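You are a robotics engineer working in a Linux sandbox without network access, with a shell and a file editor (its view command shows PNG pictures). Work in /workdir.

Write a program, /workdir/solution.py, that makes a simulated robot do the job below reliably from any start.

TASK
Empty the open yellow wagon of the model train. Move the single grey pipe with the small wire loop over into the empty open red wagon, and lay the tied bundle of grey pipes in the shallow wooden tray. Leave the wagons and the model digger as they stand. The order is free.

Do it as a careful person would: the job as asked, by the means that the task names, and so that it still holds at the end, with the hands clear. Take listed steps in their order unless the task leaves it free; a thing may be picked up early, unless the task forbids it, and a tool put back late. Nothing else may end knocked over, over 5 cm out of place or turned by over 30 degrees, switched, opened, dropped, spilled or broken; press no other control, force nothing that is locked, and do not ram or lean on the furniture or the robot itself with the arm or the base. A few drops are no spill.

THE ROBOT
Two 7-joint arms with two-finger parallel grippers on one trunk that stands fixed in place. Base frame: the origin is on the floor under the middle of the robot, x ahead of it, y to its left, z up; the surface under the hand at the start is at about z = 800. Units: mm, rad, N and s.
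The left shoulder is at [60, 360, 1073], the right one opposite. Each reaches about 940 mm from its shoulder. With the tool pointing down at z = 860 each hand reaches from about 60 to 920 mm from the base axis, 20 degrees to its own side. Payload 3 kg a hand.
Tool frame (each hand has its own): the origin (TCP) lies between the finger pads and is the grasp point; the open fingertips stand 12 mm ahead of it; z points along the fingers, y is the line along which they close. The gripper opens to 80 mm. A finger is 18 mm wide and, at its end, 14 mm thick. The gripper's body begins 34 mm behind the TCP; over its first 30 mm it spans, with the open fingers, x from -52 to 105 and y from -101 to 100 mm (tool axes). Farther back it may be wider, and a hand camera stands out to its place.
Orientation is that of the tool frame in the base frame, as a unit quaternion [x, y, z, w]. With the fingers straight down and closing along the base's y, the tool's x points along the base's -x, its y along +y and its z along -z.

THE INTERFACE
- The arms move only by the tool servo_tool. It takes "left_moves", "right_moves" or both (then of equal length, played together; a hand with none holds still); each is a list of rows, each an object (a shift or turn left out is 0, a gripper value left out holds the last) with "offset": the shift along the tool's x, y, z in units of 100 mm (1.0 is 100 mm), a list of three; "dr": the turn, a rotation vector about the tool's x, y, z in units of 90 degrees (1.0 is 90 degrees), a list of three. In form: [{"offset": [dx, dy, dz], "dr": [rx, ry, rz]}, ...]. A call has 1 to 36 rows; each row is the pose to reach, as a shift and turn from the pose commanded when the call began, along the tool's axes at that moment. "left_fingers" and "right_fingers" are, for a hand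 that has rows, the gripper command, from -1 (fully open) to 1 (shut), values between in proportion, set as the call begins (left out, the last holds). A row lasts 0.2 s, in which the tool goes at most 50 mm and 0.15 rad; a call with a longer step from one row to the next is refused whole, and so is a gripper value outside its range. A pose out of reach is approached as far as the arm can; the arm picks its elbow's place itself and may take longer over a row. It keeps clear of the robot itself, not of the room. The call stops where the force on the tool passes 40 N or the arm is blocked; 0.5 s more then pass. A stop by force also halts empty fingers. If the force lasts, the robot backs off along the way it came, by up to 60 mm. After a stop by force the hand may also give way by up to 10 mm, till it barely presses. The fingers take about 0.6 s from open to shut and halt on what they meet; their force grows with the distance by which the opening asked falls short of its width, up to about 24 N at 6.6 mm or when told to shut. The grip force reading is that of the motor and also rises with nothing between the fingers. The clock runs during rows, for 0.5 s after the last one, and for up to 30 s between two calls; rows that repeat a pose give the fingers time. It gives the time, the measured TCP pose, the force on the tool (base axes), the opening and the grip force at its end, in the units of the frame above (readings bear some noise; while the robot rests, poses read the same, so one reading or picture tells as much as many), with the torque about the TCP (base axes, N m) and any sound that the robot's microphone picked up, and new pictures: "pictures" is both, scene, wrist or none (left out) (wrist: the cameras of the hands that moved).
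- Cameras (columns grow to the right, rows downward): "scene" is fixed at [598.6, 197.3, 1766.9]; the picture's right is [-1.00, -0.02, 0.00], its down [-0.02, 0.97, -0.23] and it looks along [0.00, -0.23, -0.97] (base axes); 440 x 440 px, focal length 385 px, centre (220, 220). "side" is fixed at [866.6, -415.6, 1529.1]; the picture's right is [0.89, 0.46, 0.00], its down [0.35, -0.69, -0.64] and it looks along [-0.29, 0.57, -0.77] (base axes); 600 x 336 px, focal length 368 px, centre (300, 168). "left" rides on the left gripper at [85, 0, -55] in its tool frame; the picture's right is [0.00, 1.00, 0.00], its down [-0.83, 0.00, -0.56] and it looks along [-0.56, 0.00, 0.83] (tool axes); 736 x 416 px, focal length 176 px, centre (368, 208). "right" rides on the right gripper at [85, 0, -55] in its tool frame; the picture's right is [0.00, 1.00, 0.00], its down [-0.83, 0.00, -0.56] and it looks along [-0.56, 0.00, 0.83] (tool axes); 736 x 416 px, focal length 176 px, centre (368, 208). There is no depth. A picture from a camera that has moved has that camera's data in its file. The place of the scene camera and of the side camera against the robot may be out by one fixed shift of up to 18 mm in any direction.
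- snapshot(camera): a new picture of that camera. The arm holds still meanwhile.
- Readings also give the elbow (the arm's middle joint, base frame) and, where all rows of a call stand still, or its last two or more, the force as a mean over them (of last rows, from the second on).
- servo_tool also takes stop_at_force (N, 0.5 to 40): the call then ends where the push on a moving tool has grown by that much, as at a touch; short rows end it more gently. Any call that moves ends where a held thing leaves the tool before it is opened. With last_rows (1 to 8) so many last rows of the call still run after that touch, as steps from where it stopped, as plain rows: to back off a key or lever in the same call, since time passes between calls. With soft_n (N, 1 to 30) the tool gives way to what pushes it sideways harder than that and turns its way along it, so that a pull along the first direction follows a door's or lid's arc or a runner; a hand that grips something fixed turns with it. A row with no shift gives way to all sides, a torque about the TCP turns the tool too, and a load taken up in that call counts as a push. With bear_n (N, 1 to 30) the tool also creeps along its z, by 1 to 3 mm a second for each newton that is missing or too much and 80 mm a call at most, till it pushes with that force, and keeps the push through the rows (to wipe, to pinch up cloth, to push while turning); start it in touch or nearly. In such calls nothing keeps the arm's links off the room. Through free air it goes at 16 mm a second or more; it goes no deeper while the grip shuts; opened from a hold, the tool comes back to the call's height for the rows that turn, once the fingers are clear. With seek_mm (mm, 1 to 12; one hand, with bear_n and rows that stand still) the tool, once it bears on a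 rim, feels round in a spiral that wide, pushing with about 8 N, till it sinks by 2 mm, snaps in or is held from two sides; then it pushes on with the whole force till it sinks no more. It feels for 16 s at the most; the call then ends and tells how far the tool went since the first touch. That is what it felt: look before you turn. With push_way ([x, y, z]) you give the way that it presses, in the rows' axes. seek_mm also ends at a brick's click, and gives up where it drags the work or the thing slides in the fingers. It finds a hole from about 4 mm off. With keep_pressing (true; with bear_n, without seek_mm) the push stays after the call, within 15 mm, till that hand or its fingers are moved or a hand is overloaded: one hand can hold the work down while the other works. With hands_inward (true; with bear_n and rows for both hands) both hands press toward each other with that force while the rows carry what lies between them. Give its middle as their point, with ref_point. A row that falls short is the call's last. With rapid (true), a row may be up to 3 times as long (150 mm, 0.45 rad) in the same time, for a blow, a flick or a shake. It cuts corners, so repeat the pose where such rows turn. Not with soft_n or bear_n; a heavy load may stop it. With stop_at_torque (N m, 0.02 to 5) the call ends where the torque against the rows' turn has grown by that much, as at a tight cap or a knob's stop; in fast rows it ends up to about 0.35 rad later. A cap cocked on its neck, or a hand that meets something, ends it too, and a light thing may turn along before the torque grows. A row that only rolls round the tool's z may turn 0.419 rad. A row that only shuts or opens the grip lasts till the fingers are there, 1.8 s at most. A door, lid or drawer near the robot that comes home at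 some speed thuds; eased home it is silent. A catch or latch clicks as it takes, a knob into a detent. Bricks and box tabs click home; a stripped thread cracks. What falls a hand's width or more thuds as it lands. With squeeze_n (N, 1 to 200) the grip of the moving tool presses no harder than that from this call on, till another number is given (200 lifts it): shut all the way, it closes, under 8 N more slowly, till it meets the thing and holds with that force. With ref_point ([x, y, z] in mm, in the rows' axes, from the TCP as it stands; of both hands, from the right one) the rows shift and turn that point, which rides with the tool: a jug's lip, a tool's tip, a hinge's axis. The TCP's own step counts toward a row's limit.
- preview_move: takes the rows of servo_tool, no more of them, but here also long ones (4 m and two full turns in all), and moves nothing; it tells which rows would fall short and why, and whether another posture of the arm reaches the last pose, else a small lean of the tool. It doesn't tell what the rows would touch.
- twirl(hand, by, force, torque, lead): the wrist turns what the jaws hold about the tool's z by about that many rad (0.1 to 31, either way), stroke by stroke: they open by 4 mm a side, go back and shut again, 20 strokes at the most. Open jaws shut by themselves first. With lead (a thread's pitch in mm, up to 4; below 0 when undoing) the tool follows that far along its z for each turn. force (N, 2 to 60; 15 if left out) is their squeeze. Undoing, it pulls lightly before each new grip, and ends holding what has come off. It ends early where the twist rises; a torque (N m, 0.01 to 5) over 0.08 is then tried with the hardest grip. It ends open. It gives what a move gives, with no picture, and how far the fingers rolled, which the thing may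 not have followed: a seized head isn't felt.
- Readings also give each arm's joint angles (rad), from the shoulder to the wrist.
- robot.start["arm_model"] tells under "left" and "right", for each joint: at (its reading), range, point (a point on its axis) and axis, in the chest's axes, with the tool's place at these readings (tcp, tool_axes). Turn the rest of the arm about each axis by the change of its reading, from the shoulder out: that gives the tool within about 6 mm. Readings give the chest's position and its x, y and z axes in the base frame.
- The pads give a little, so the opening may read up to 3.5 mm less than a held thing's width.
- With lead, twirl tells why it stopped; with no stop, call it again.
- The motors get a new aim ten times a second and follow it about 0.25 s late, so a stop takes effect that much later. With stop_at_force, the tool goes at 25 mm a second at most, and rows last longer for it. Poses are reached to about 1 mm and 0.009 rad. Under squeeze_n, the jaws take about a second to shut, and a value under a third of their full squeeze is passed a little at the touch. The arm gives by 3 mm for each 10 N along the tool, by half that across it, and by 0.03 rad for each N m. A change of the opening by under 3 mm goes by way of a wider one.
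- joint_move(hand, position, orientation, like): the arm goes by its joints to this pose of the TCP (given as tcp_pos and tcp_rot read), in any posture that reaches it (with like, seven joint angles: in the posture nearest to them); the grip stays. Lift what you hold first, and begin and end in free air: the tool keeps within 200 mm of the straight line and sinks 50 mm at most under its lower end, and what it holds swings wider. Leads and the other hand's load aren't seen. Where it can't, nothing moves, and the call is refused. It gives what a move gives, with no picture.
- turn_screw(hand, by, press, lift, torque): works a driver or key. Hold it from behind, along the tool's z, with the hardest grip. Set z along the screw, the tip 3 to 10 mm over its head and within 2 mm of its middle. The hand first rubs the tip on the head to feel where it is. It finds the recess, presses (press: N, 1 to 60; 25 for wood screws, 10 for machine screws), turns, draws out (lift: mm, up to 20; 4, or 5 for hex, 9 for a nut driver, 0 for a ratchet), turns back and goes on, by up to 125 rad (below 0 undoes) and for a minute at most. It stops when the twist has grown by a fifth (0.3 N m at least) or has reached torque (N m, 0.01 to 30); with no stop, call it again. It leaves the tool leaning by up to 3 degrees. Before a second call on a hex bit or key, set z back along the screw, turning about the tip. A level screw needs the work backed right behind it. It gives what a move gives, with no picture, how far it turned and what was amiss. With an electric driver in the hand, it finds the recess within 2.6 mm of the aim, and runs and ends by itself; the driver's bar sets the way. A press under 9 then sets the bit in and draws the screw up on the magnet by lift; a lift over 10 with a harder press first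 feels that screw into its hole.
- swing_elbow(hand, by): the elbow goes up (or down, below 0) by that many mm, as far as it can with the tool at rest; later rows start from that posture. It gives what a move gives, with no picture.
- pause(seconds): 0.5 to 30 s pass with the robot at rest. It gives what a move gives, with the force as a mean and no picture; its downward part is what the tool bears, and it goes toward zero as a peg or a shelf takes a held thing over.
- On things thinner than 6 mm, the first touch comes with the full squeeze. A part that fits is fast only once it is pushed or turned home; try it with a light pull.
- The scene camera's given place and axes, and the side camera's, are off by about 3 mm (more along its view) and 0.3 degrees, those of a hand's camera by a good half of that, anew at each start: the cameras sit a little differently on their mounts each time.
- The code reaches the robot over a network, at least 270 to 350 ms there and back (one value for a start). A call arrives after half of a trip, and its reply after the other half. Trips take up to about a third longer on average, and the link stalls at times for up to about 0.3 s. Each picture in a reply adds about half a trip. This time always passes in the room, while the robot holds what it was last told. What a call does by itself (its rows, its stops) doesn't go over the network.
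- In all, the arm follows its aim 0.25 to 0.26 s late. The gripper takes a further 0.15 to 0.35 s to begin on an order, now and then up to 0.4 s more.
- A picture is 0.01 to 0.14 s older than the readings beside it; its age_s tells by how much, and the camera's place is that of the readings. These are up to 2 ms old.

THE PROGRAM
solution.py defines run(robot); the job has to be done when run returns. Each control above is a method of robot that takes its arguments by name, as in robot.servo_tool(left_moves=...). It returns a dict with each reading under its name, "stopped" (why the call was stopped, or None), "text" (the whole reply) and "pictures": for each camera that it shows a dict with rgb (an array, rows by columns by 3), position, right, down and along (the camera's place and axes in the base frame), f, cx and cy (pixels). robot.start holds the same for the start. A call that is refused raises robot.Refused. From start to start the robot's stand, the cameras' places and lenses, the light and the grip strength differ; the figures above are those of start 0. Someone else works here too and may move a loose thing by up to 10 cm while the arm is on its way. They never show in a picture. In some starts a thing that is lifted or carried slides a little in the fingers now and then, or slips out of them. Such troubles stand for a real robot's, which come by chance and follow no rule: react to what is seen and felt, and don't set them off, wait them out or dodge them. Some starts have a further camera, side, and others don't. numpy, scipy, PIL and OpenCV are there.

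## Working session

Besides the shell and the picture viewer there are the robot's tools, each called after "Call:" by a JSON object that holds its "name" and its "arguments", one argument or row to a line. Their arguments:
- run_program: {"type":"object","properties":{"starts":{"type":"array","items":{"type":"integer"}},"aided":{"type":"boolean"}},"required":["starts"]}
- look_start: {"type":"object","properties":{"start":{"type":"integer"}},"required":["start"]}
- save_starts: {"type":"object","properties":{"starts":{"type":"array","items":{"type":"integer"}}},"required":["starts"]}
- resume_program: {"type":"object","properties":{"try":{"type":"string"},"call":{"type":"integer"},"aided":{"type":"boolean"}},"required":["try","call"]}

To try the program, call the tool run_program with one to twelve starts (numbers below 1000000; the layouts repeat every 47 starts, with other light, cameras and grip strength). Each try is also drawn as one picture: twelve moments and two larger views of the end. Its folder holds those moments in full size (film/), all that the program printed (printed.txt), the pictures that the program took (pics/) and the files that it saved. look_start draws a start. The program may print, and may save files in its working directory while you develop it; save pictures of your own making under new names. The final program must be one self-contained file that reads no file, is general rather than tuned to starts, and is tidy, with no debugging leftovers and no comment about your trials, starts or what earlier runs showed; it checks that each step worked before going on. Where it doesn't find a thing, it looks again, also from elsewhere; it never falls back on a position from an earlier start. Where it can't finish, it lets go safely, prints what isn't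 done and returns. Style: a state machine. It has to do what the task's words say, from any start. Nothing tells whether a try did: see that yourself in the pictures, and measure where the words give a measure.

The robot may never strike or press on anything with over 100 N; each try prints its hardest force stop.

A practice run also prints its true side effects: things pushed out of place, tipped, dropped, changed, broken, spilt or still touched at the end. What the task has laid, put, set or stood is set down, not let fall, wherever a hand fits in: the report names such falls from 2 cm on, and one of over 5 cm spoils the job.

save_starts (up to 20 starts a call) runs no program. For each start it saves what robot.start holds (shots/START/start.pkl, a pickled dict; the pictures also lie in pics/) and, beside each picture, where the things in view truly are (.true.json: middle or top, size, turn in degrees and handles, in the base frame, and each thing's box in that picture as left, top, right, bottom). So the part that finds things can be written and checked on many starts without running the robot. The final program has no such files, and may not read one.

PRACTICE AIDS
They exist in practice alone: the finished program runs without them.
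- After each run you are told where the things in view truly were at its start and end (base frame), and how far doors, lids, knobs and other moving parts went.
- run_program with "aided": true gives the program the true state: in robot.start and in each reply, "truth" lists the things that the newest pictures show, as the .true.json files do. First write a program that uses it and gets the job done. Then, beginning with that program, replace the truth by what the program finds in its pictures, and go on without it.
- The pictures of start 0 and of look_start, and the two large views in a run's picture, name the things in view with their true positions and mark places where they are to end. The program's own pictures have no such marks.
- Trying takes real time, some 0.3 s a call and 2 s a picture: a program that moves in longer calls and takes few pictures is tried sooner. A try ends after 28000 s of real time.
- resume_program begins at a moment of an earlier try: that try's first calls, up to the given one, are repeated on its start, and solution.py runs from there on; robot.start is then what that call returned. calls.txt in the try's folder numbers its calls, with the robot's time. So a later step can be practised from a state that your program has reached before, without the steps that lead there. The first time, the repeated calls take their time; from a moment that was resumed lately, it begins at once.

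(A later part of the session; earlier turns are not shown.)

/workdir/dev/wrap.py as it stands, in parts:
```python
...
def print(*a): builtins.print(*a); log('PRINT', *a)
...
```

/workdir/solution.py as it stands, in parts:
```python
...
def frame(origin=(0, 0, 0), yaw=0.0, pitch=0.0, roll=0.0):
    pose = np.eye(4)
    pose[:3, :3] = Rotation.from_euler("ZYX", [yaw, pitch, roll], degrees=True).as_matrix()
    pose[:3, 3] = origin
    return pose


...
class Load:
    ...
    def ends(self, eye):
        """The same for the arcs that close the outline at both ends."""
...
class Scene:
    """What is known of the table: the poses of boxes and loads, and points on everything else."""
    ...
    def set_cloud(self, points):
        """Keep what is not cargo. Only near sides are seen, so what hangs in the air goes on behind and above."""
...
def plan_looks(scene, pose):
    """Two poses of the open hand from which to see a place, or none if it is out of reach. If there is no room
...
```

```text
truly, at the start (base frame, mm): pipe with the small wire loop middle [663.0, 195.0, 871.0], turned -90.0 degrees; red wagon bed top [644.0, -126.0, 852.0], turned -90.0 degrees; tied bundle of pipes middle [627.0, 183.0, 872.0], turned -90.0 degrees; pipe tray top [400.0, -150.0, 803.0], turned -90.0 degrees; lifting hook middle [658.0, -107.0, 983.0], turned to -0.0 degrees (shut 0.0, open 70.0); bucket link middle [670.0, -110.0, 1012.0], turned to 0.0 degrees (shut 0.0, open 80.0); digger coupler middle [677.0, -111.0, 996.0], turned to -0.0 degrees (shut 0.0, open 22.0); bucket rocker middle [682.0, -113.0, 1019.0], turned to -0.0 degrees (shut 0.0, open 80.0); servo push rod middle [700.0, -132.0, 1043.0], turned to 0.0 degrees (shut 0.0, open 80.0); brown digger bucket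 middle [681.0, -113.0, 969.0], turned -117.0 degrees; servo horn middle [721.0, -136.0, 1061.0], turned to -0.0 degrees (shut 0.0, open 80.0); digger stick middle [721.0, -123.0, 1053.0], turned to -0.0 degrees (shut 0.0, open 28.0); red wagon coupling loop middle [644.0, -271.0, 833.0], turned to -0.0 degrees (shut 0.0, open 50.0); digger boom middle [767.0, -134.0, 991.0], turned to 20.0 degrees (shut 0.0, open 24.0); red wagon middle [644.0, -125.0, 840.0], turned -90.0 degrees; digger cab middle [819.0, -151.0, 904.0], turned to -0.0 degrees (shut 0.0, open 60.0)
truly, at the end (base frame, mm): pipe with the small wire loop middle [643.0, -116.0, 869.0], turned -91.0 degrees; red wagon bed top [644.0, -126.0, 852.0], turned -90.0 degrees; tied bundle of pipes middle [401.0, -150.0, 824.0], turned -90.0 degrees; pipe tray top [400.0, -150.0, 803.0], turned -90.0 degrees; yellow wagon middle [644.0, 178.0, 840.0], turned -90.0 degrees; yellow wagon first wheelset middle [644.0, 62.0, 823.0], turned to -0.1 degrees (shut 0.0, open 360.0); bucket link middle [670.0, -110.0, 1012.0], turned to 0.0 degrees (shut 0.0, open 80.0); bucket rocker middle [682.0, -113.0, 1019.0], turned to -0.0 degrees (shut 0.0, open 80.0); digger coupler middle [677.0, -111.0, 996.0], turned to -0.0 degrees (shut 0.0, open 22.0); yellow wagon fourth wheelset middle [644.0, 291.0, 823.0], turned to -0.1 degrees (shut 0.0, open 360.0); brown digger bucket middle [681.0, -113.0, 969.0], turned -117.0 degrees; red wagon fourth wheelset middle [644.0, -12.0, 823.0], turned to 0.0 degrees (shut 0.0, open 360.0); model yard hut middle [741.0, 214.0, 875.0], turned -90.0 degrees; servo push rod middle [700.0, -132.0, 1043.0], turned to 0.0 degrees (shut 0.0, open 80.0); digger stick middle [721.0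, -123.0, 1053.0], turned to -0.0 degrees (shut 0.0, open 28.0); green locomotive middle [644.0, -669.0, 871.0], turned -90.0 degrees
truly, parts that move: lifting hook turns from 0 (shut) to 70 (open) degrees: -0 at the start, -0 to -0 on the way, -0 at the end; bucket link turns from 0 (shut) to 80 (open) degrees: 0 at the start, 0 to 0 on the way, 0 at the end; digger coupler turns from 0 (shut) to 22 (open) degrees: -0 at the start, -0 to -0 on the way, -0 at the end; bucket rocker turns from 0 (shut) to 80 (open) degrees: -0 at the start, -0 to -0 on the way, -0 at the end; servo push rod turns from 0 (shut) to 80 (open) degrees: 0 at the start, 0 to 0 on the way, 0 at the end; servo horn turns from 0 (shut) to 80 (open) degrees: -0 at the start, -0 to -0 on the way, -0 at the end; digger stick turns from 0 (shut) to 28 (open) degrees: -0 at the start, -0 to -0 on the way, -0 at the end; red wagon coupling loop turns from 0 (shut) to 50 (open) degrees: -0 at the start, -0 to -0 on the way, -0 at the end

start 3308: the program ran to its end; ended at 221 s after 100 calls; force stops 0; side effects: none; picture: runs/033_start3308/film.png
truly, at the start (base frame, mm): pipe with the small wire loop middle [763.0, 245.0, 871.0], turned -90.0 degrees; red wagon bed top [744.0, -76.0, 852.0], turned -90.0 degrees; tied bundle of pipes middle [727.0, 234.0, 872.0], turned -90.0 degrees; pipe tray top [500.0, -100.0, 803.0], turned -90.0 degrees; bucket link middle [770.0, -59.0, 1012.0], turned to 0.0 degrees (shut 0.0, open 80.0); lifting hook middle [758.0, -57.0, 983.0], turned to -0.0 degrees (shut 0.0, open 70.0); bucket rocker middle [782.0, -62.0, 1019.0], turned to -0.0 degrees (shut 0.0, open 80.0); servo push rod middle [800.0, -82.0, 1043.0],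 turned to 0.0 degrees (shut 0.0, open 80.0); digger coupler middle [777.0, -61.0, 996.0], turned to -0.0 degrees (shut 0.0, open 22.0); brown digger bucket middle [781.0, -62.0, 969.0], turned -117.0 degrees; servo horn middle [821.0, -86.0, 1061.0], turned to -0.0 degrees (shut 0.0, open 80.0); digger stick middle [821.0, -73.0, 1053.0], turned to -0.0 degrees (shut 0.0, open 28.0); yellow wagon middle [744.0, 228.0, 840.0], turned -90.0 degrees; stick push rod middle [856.0, -79.0, 1073.0], turned to 0.0 degrees (shut 0.0, open 80.0); stick servo horn middle [854.0, -81.0, 1048.0], turned to -0.0 degrees (shut 0.0, open 80.0); pipe tray middle [500.0, -100.0, 810.0], turned -90.0 degrees
truly, at the end (base frame, mm): pipe with the small wire loop middle [736.0, -64.0, 871.0], turned -90.0 degrees; red wagon bed top [744.0, -76.0, 852.0], turned -90.0 degrees; tied bundle of pipes middle [501.0, -99.0, 824.0], turned -90.0 degrees; pipe tray top [500.0, -100.0, 803.0], turned -90.0 degrees; pipe tray middle [500.0, -100.0, 810.0], turned -90.0 degrees; bucket link middle [770.0, -59.0, 1012.0], turned to 0.0 degrees (shut 0.0, open 80.0); yellow wagon middle [744.0, 228.0, 840.0], turned -90.0 degrees; digger coupler middle [777.0, -61.0, 996.0], turned to -0.0 degrees (shut 0.0, open 22.0); bucket rocker middle [782.0, -62.0, 1019.0], turned to -0.0 degrees (shut 0.0, open 80.0); yellow wagon first wheelset middle [744.0, 113.0, 823.0], turned to -0.0 degrees (shut 0.0, open 360.0); brown digger bucket middle [781.0, -62.0, 969.0], turned -117.0 degrees; red wagon fourth wheelset middle [744.0, 38.0, 823.0], turned to -0.5 degrees (shut 0.0, open 360.0); servo push rod middle [800.0, -82.0, 1043.0], turned to 0.0 degrees (shut 0.0, open 80.0); digger stick middle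 [821.0, -73.0, 1053.0], turned to -0.0 degrees (shut 0.0, open 28.0); red wagon third wheelset middle [744.0, -14.0, 823.0], turned to -0.5 degrees (shut 0.0, open 360.0); green locomotive middle [744.0, -619.0, 871.0], turned -90.0 degrees
truly, parts that move: bucket link turns from 0 (shut) to 80 (open) degrees: 0 at the start, 0 to 0 on the way, 0 at the end; lifting hook turns from 0 (shut) to 70 (open) degrees: -0 at the start, -0 to -0 on the way, -0 at the end; bucket rocker turns from 0 (shut) to 80 (open) degrees: -0 at the start, -0 to -0 on the way, -0 at the end; servo push rod turns from 0 (shut) to 80 (open) degrees: 0 at the start, 0 to 0 on the way, 0 at the end; digger coupler turns from 0 (shut) to 22 (open) degrees: -0 at the start, -0 to -0 on the way, -0 at the end; servo horn turns from 0 (shut) to 80 (open) degrees: -0 at the start, -0 to -0 on the way, -0 at the end; digger stick turns from 0 (shut) to 28 (open) degrees: -0 at the start, -0 to -0 on the way, -0 at the end; stick push rod turns from 0 (shut) to 80 (open) degrees: 0 at the start, 0 to 0 on the way, 0 at the end

start 3309: the program ran to its end; ended at 258 s after 116 calls; force stops 0; side effects: none; picture: runs/033_start3309/film.png
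truly, at the start (base frame, mm): pipe with the small wire loop middle [763.0, 195.0, 871.0], turned -90.0 degrees; red wagon bed top [744.0, -126.0, 852.0], turned -90.0 degrees; tied bundle of pipes middle [727.0, 184.0, 872.0], turned -90.0 degrees; pipe tray top [500.0, -150.0, 803.0], turned -90.0 degrees; bucket link middle [770.0, -109.0, 1012.0], turned to 0.0 degrees (shut 0.0, open 80.0); bucket rocker middle [782.0, -112.0, 1019.0], turned to -0.0 degrees (shut 0.0, open 80.0); digger coupler middle [777.0, -111.0, 996.0], turned to -0.0 degrees (shut 0.0, open 22.0); brown digger bucket middle [781.0, -112.0, 969.0], turned -117.0 degrees; servo push rod middle [800.0, -132.0, 1043.0], turned to 0.0 degrees (shut 0.0, open 80.0); digger stick middle [821.0, -123.0, 1053.0], turned to -0.0 degrees (shut 0.0, open 28.0); pipe tray middle [500.0, -150.0, 810.0], turned -90.0 degrees; stick push rod middle [856.0, -129.0, 1073.0], turned to 0.0 degrees (shut 0.0, open 80.0); red wagon middle [744.0, -125.0, 840.0], turned -90.0 degrees; red wagon second wheelset middle [744.0, -188.0, 823.0], turned to 0.0 degrees (shut 0.0, open 360.0); digger boom middle [867.0, -133.0, 991.0], turned to 20.0 degrees (shut 0.0, open 24.0); red wagon first wheelset middle [744.0, -241.0, 823.0], turned to 0.0 degrees (shut 0.0, open 360.0)
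truly, at the end (base frame, mm): pipe with the small wire loop middle [739.0, -121.0, 871.0], turned -90.0 degrees; red wagon bed top [744.0, -126.0, 852.0], turned -90.0 degrees; tied bundle of pipes middle [501.0, -151.0, 824.0], turned -90.0 degrees; pipe tray top [500.0, -150.0, 803.0], turned -90.0 degrees; yellow wagon middle [744.0, 178.0, 840.0], turned -90.0 degrees; yellow wagon first wheelset middle [744.0, 62.0, 823.0], turned to 1.6 degrees (shut 0.0, open 360.0); bucket link middle [770.0, -109.0, 1012.0], turned to 0.0 degrees (shut 0.0, open 80.0); pipe tray middle [500.0, -150.0, 810.0], turned -90.0 degrees; digger coupler middle [777.0, -111.0, 996.0], turned to -0.0 degrees (shut 0.0, open 22.0); bucket rocker middle [782.0, -112.0, 1019.0], turned to -0.0 degrees (shut 0.0, open 80.0); brown digger bucket middle [781.0, -112.0, 969.0], turned -117.0 degrees; red wagon fourth wheelset middle [744.0, -12.0, 823.0], turned to -0.1 degrees (shut 0.0, open 360.0)
truly, parts that move: bucket link turns from 0 (shut) to 80 (open) degrees: 0 at the start, 0 to 0 on the way, 0 at the end; bucket rocker turns from 0 (shut) to 80 (open) degrees: -0 at the start, -0 to -0 on the way, -0 at the end; digger coupler turns from 0 (shut) to 22 (open) degrees: -0 at the start, -0 to -0 on the way, -0 at the end; servo push rod turns from 0 (shut) to 80 (open) degrees: 0 at the start, 0 to 0 on the way, 0 at the end; digger stick turns from 0 (shut) to 28 (open) degrees: -0 at the start, -0 to -0 on the way, -0 at the end; stick push rod turns from 0 (shut) to 80 (open) degrees: 0 at the start, 0 to 0 on the way, 0 at the end; red wagon second wheelset turns from 0 (shut) to 360 (open) degrees: 0 at the start, -0.1 to 0 on the way, -0.1 at the end; digger boom turns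 from 0 (shut) to 24 (open) degrees: 20 at the start, 20 to 20 on the way, 20 at the end
Trouble: the looped pipe slipped out of the fingers.

start 3310: the program ran to its end; ended at 228 s after 103 calls; force stops 0; side effects: none; picture: runs/033_start3310/film.png
truly, at the start (base frame, mm): pipe with the small wire loop middle [663.0, 245.0, 871.0], turned -90.0 degrees; red wagon bed top [644.0, -76.0, 852.0], turned -90.0 degrees; tied bundle of pipes middle [627.0, 233.0, 872.0], turned -90.0 degrees; pipe tray top [400.0, -100.0, 803.0], turned -90.0 degrees; lifting hook middle [658.0, -57.0, 983.0], turned to -0.0 degrees (shut 0.0, open 70.0); bucket link middle [670.0, -60.0, 1012.0], turned to 0.0 degrees (shut 0.0, open 80.0); digger coupler middle [677.0, -61.0, 996.0], turned to -0.0 degrees (shut 0.0, open 22.0); servo push rod middle [700.0, -82.0, 1043.0], turned to 0.0 degrees (shut 0.0, open 80.0); bucket rocker middle [682.0, -63.0, 1019.0], turned to -0.0 degrees (shut 0.0, open 80.0); brown digger bucket middle [681.0, -63.0, 969.0], turned -117.0 degrees; red wagon coupling loop middle [644.0, -221.0, 833.0], turned to -0.0 degrees (shut 0.0, open 50.0); yellow wagon middle [644.0, 228.0, 840.0], turned -90.0 degrees; digger stick middle [721.0, -73.0, 1053.0], turned to -0.0 degrees (shut 0.0, open 28.0); red wagon first wheelset middle [644.0, -191.0, 823.0], turned to 0.0 degrees (shut 0.0, open 360.0); red wagon middle [644.0, -75.0, 840.0], turned -90.0 degrees; digger boom middle [767.0, -84.0, 991.0], turned to 20.0 degrees (shut 0.0, open 24.0)
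truly, at the end (base frame, mm): pipe with the small wire loop middle [636.0, -69.0, 871.0], turned -91.0 degrees; red wagon bed top [644.0, -77.0, 852.0], turned -90.0 degrees; tied bundle of pipes middle [401.0, -98.0, 824.0], turned -89.0 degrees; pipe tray top [400.0, -100.0, 803.0], turned -90.0 degrees; lifting hook middle [658.0, -57.0, 983.0], turned to -0.0 degrees (shut 0.0, open 70.0); bucket link middle [670.0, -60.0, 1012.0], turned to 0.0 degrees (shut 0.0, open 80.0); bucket rocker middle [682.0, -63.0, 1019.0], turned to -0.0 degrees (shut 0.0, open 80.0); digger coupler middle [677.0, -61.0, 996.0], turned to -0.0 degrees (shut 0.0, open 22.0); yellow wagon middle [644.0, 228.0, 840.0], turned -90.0 degrees; brown digger bucket middle [681.0, -63.0, 969.0], turned -117.0 degrees; yellow wagon first wheelset middle [644.0, 112.0, 823.0], turned to 0.8 degrees (shut 0.0, open 360.0); servo push rod middle [700.0, -82.0, 1043.0], turned to 0.0 degrees (shut 0.0, open 80.0); digger stick middle [721.0, -73.0, 1053.0], turned to -0.0 degrees (shut 0.0, open 28.0); red wagon fourth wheelset middle [644.0, 38.0, 823.0], turned to 1.5 degrees (shut 0.0, open 360.0); green locomotive middle [644.0, -619.0, 871.0], turned -90.0 degrees; red wagon third wheelset middle [644.0, -14.0, 823.0], turned to 1.5 degrees (shut 0.0, open 360.0)
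truly, parts that move: lifting hook turns from 0 (shut) to 70 (open) degrees: -0 at the start, -0 to -0 on the way, -0 at the end; bucket link turns from 0 (shut) to 80 (open) degrees: 0 at the start, 0 to 0 on the way, 0 at the end; digger coupler turns from 0 (shut) to 22 (open) degrees: -0 at the start, -0 to -0 on the way, -0 at the end; servo push rod turns from 0 (shut) to 80 (open) degrees: 0 at the start, 0 to 0 on the way, 0 at the end; bucket rocker turns from 0 (shut) to 80 (open) degrees: -0 at the start, -0 to -0 on the way, -0 at the end; red wagon coupling loop turns from 0 (shut) to 50 (open) degrees: -0 at the start, -0 to -0 on the way, -0 at the end; digger stick turns from 0 (shut) to 28 (open) degrees: -0 at the start, -0 to -0 on the way, -0 at the end; red wagon first wheelset turns from 0 (shut) to 360 (open) degrees: 0 at the start, 0 to 1.4 on the way, 1.3 at the end

start 3311: the program ran to its end; ended at 213 s after 102 calls; force stops 0; side effects: none; picture: runs/033_start3311/film.png
truly, at the start (base frame, mm): pipe with the small wire loop middle [713.0, 245.0, 871.0], turned -90.0 degrees; red wagon bed top [694.0, -76.0, 852.0], turned -90.0 degrees; tied bundle of pipes middle [677.0, 233.0, 872.0], turned -90.0 degrees; pipe tray top [450.0, -100.0, 803.0], turned -90.0 degrees; servo push rod middle [750.0, -82.0, 1043.0], turned to 0.0 degrees (shut 0.0, open 80.0); bucket link middle [720.0, -60.0, 1012.0], turned to 0.0 degrees (shut 0.0, open 80.0); bucket rocker middle [732.0, -63.0, 1019.0], turned to -0.0 degrees (shut 0.0, open 80.0); servo horn middle [771.0, -86.0, 1061.0], turned to -0.0 degrees (shut 0.0, open 80.0); digger coupler middle [727.0, -61.0, 996.0], turned to -0.0 degrees (shut 0.0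, open 22.0); lifting hook middle [708.0, -57.0, 983.0], turned to -0.0 degrees (shut 0.0, open 70.0); digger stick middle [771.0, -73.0, 1053.0], turned to -0.0 degrees (shut 0.0, open 28.0); brown digger bucket middle [731.0, -63.0, 969.0], turned -117.0 degrees; stick push rod middle [806.0, -80.0, 1073.0], turned to 0.0 degrees (shut 0.0, open 80.0); stick servo horn middle [804.0, -81.0, 1048.0], turned to -0.0 degrees (shut 0.0, open 80.0); digger boom middle [817.0, -84.0, 991.0], turned to 20.0 degrees (shut 0.0, open 24.0); red wagon middle [694.0, -75.0, 840.0], turned -90.0 degrees
truly, at the end (base frame, mm): pipe with the small wire loop middle [686.0, -66.0, 871.0], turned -90.0 degrees; red wagon bed top [694.0, -77.0, 852.0], turned -90.0 degrees; tied bundle of pipes middle [451.0, -100.0, 824.0], turned -90.0 degrees; pipe tray top [450.0, -100.0, 803.0], turned -90.0 degrees; bucket link middle [720.0, -60.0, 1012.0], turned to 0.0 degrees (shut 0.0, open 80.0); bucket rocker middle [732.0, -63.0, 1019.0], turned to -0.0 degrees (shut 0.0, open 80.0); yellow wagon middle [694.0, 228.0, 840.0], turned -90.0 degrees; digger coupler middle [727.0, -61.0, 996.0], turned to -0.0 degrees (shut 0.0, open 22.0); brown digger bucket middle [731.0, -63.0, 969.0], turned -117.0 degrees; yellow wagon first wheelset middle [694.0, 112.0, 823.0], turned to 0.3 degrees (shut 0.0, open 360.0); servo push rod middle [750.0, -82.0, 1043.0], turned to 0.0 degrees (shut 0.0, open 80.0); red wagon fourth wheelset middle [694.0, 37.0, 823.0], turned to 2.2 degrees (shut 0.0, open 360.0); pipe tray middle [450.0, -100.0, 810.0], turned -90.0 degrees; digger stick middle [771.0, -73.0, 1053.0], turned to -0.0 degrees (shut 0.0, open 28.0); servo horn middle [771.0, -86.0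, 1061.0], turned to -0.0 degrees (shut 0.0, open 80.0); green locomotive middle [694.0, -619.0, 871.0], turned -90.0 degrees
truly, parts that move: servo push rod turns from 0 (shut) to 80 (open) degrees: 0 at the start, 0 to 0 on the way, 0 at the end; bucket link turns from 0 (shut) to 80 (open) degrees: 0 at the start, 0 to 0 on the way, 0 at the end; bucket rocker turns from 0 (shut) to 80 (open) degrees: -0 at the start, -0 to -0 on the way, -0 at the end; servo horn turns from 0 (shut) to 80 (open) degrees: -0 at the start, -0 to -0 on the way, -0 at the end; digger coupler turns from 0 (shut) to 22 (open) degrees: -0 at the start, -0 to -0 on the way, -0 at the end; lifting hook turns from 0 (shut) to 70 (open) degrees: -0 at the start, -0 to -0 on the way, -0 at the end; digger stick turns from 0 (shut) to 28 (open) degrees: -0 at the start, -0 to -0 on the way, -0 at the end; stick push rod turns from 0 (shut) to 80 (open) degrees: 0 at the start, 0 to 0 on the way, 0 at the end

start 3312: the program ran to its end; ended at 222 s after 106 calls; force stops 0; side effects: none; picture: runs/033_start3312/film.png
truly, at the start (base frame, mm): pipe with the small wire loop middle [713.0, 195.0, 871.0], turned -90.0 degrees; red wagon bed top [694.0, -126.0, 852.0], turned -90.0 degrees; tied bundle of pipes middle [677.0, 183.0, 872.0], turned -90.0 degrees; pipe tray top [450.0, -150.0, 803.0], turned -90.0 degrees; bucket link middle [720.0, -110.0, 1012.0], turned to 0.0 degrees (shut 0.0, open 80.0); bucket rocker middle [732.0, -113.0, 1019.0], turned to -0.0 degrees (shut 0.0, open 80.0); servo push rod middle [750.0, -132.0, 1043.0], turned to 0.0 degrees (shut 0.0, open 80.0); digger coupler middle [727.0, -111.0, 996.0], turned to -0.0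 degrees (shut 0.0, open 22.0); brown digger bucket middle [731.0, -113.0, 969.0], turned -117.0 degrees; digger stick middle [771.0, -123.0, 1053.0], turned to -0.0 degrees (shut 0.0, open 28.0); digger boom middle [817.0, -134.0, 991.0], turned to 20.0 degrees (shut 0.0, open 24.0); red wagon middle [694.0, -125.0, 840.0], turned -90.0 degrees; red wagon coupling loop middle [694.0, -272.0, 833.0], turned to -0.0 degrees (shut 0.0, open 50.0); digger cab middle [869.0, -151.0, 904.0], turned to -0.0 degrees (shut 0.0, open 60.0); model digger middle [849.0, -166.0, 861.0], turned -90.0 degrees; red wagon fourth wheelset middle [694.0, -12.0, 823.0], turned to 0.0 degrees (shut 0.0, open 360.0)
truly, at the end (base frame, mm): pipe with the small wire loop middle [687.0, -115.0, 871.0], turned -90.0 degrees; red wagon bed top [694.0, -126.0, 852.0], turned -90.0 degrees; tied bundle of pipes middle [452.0, -148.0, 824.0], turned -90.0 degrees; pipe tray top [450.0, -150.0, 803.0], turned -90.0 degrees; yellow wagon middle [694.0, 178.0, 840.0], turned -90.0 degrees; yellow wagon first wheelset middle [694.0, 62.0, 823.0], turned to 1.8 degrees (shut 0.0, open 360.0); bucket link middle [720.0, -110.0, 1012.0], turned to 0.0 degrees (shut 0.0, open 80.0); bucket rocker middle [732.0, -113.0, 1019.0], turned to -0.0 degrees (shut 0.0, open 80.0); digger coupler middle [727.0, -111.0, 996.0], turned to -0.0 degrees (shut 0.0, open 22.0); yellow wagon fourth wheelset middle [695.0, 290.0, 823.0], turned to 1.7 degrees (shut 0.0, open 360.0); brown digger bucket middle [731.0, -113.0, 969.0], turned -117.0 degrees; red wagon fourth wheelset middle [694.0, -12.0, 823.0], turned to -0.8 degrees (shut 0.0, open 360.0); servo push rod middle [750.0, -132.0, 1043.0], turned to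 0.0 degrees (shut 0.0, open 80.0); model yard hut middle [791.0, 214.0, 875.0], turned -90.0 degrees; pipe tray middle [450.0, -150.0, 810.0], turned -90.0 degrees; green locomotive middle [694.0, -669.0, 871.0], turned -90.0 degrees
truly, parts that move: bucket link turns from 0 (shut) to 80 (open) degrees: 0 at the start, 0 to 0 on the way, 0 at the end; bucket rocker turns from 0 (shut) to 80 (open) degrees: -0 at the start, -0 to -0 on the way, -0 at the end; servo push rod turns from 0 (shut) to 80 (open) degrees: 0 at the start, 0 to 0 on the way, 0 at the end; digger coupler turns from 0 (shut) to 22 (open) degrees: -0 at the start, -0 to -0 on the way, -0 at the end; digger stick turns from 0 (shut) to 28 (open) degrees: -0 at the start, -0 to -0 on the way, -0 at the end; digger boom turns from 0 (shut) to 24 (open) degrees: 20 at the start, 20 to 20 on the way, 20 at the end; red wagon coupling loop turns from 0 (shut) to 50 (open) degrees: -0 at the start, -0 to -0 on the way, -0 at the end; digger cab turns from 0 (shut) to 60 (open) degrees: -0 at the start, -0 to -0 on the way, -0 at the end
```

```bash
cd /workdir; md5sum solution.py; python - <<'E'
import numpy as np, solution as s
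from scipy.spatial import cKDTree
clouds=[np.empty((0,3))]*5
points=np.concatenate(clouds)
points = points[sum(cKDTree(c).query(points)[0] < 5 for c in clouds) >= 2]
points = points[cKDTree(points).query_ball_point(points, 8, return_length=True) >= 20]
points = np.unique((points / 4).round(), axis=0) * 4
points = points[cKDTree(points).query_ball_point(points, 16, return_length=True) >= 24]
sc=s.Scene(); sc.poses={s.RED:s.frame((744,-76,852),-90),s.YELLOW:s.frame((744,228,852),-90),s.TRAY:s.frame((500,-100,803),-90)}
sc.set_cloud(points); print(sc.cloud.shape, len(s.plan_looks(sc, sc.poses[s.RED])))
E
rm -rf __pycache__
```

```text
c34fbe7bf7e1c36ef9f1201cbdf63bc5  solution.py
(0, 3) 2
```

```bash
cd /workdir; python - <<'E'
import glob
from PIL import Image, ImageDraw
dirs=sorted(glob.glob('runs/032_start*'))+sorted(glob.glob('runs/033_start*'))
W,H=250,330
sheet=Image.new('RGB',(W*8,H*3))
for k,d in enumerate(dirs):
    im=Image.open(sorted(glob.glob(d+'/film/11_*'))[0]).convert('RGB')
    s=im.width/440
    im=im.crop([int(v*s) for v in (50,40,330,410)]).resize((W,H))
    ImageDraw.Draw(im).text((4,4),d.split('start')[1],fill=(255,255,0))
    sheet.paste(im,(k%8*W,k//8*H))
sheet.save('dev/ends.png'); print(len(dirs))
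E
cat runs/03[23]_start*/printed.txt | sort | uniq -c; grep -l slipped runs/03[23]_start*/printed.txt | wc -l; for d in runs/03[23]_start*; do cmp -s $d/solution.py solution.py || echo differs $d; done
```

```text
24
      1 Trouble: the fingers did not get round the looped pipe alone.
      5 Trouble: the looped pipe slipped out of the fingers.
      1 Trouble: the tied bundle slipped out of the fingers.
5
```

View /workdir/dev/ends.png

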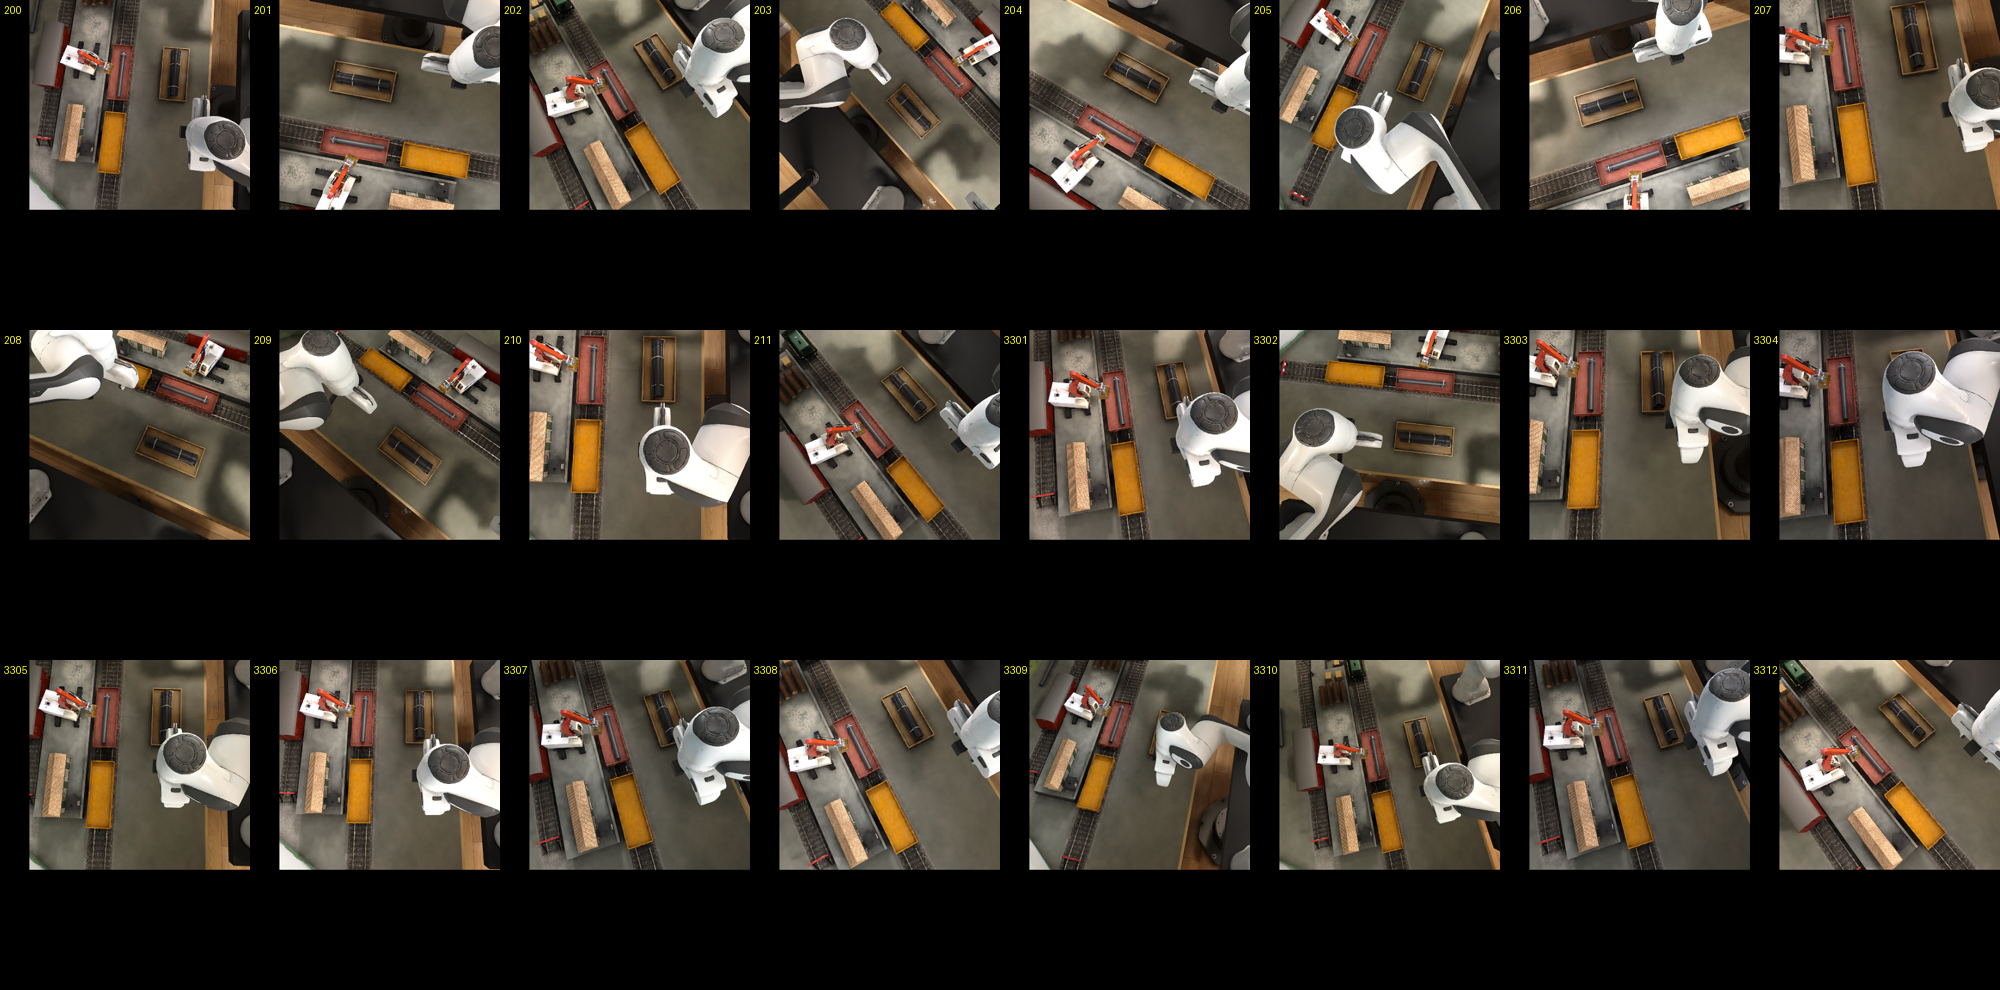

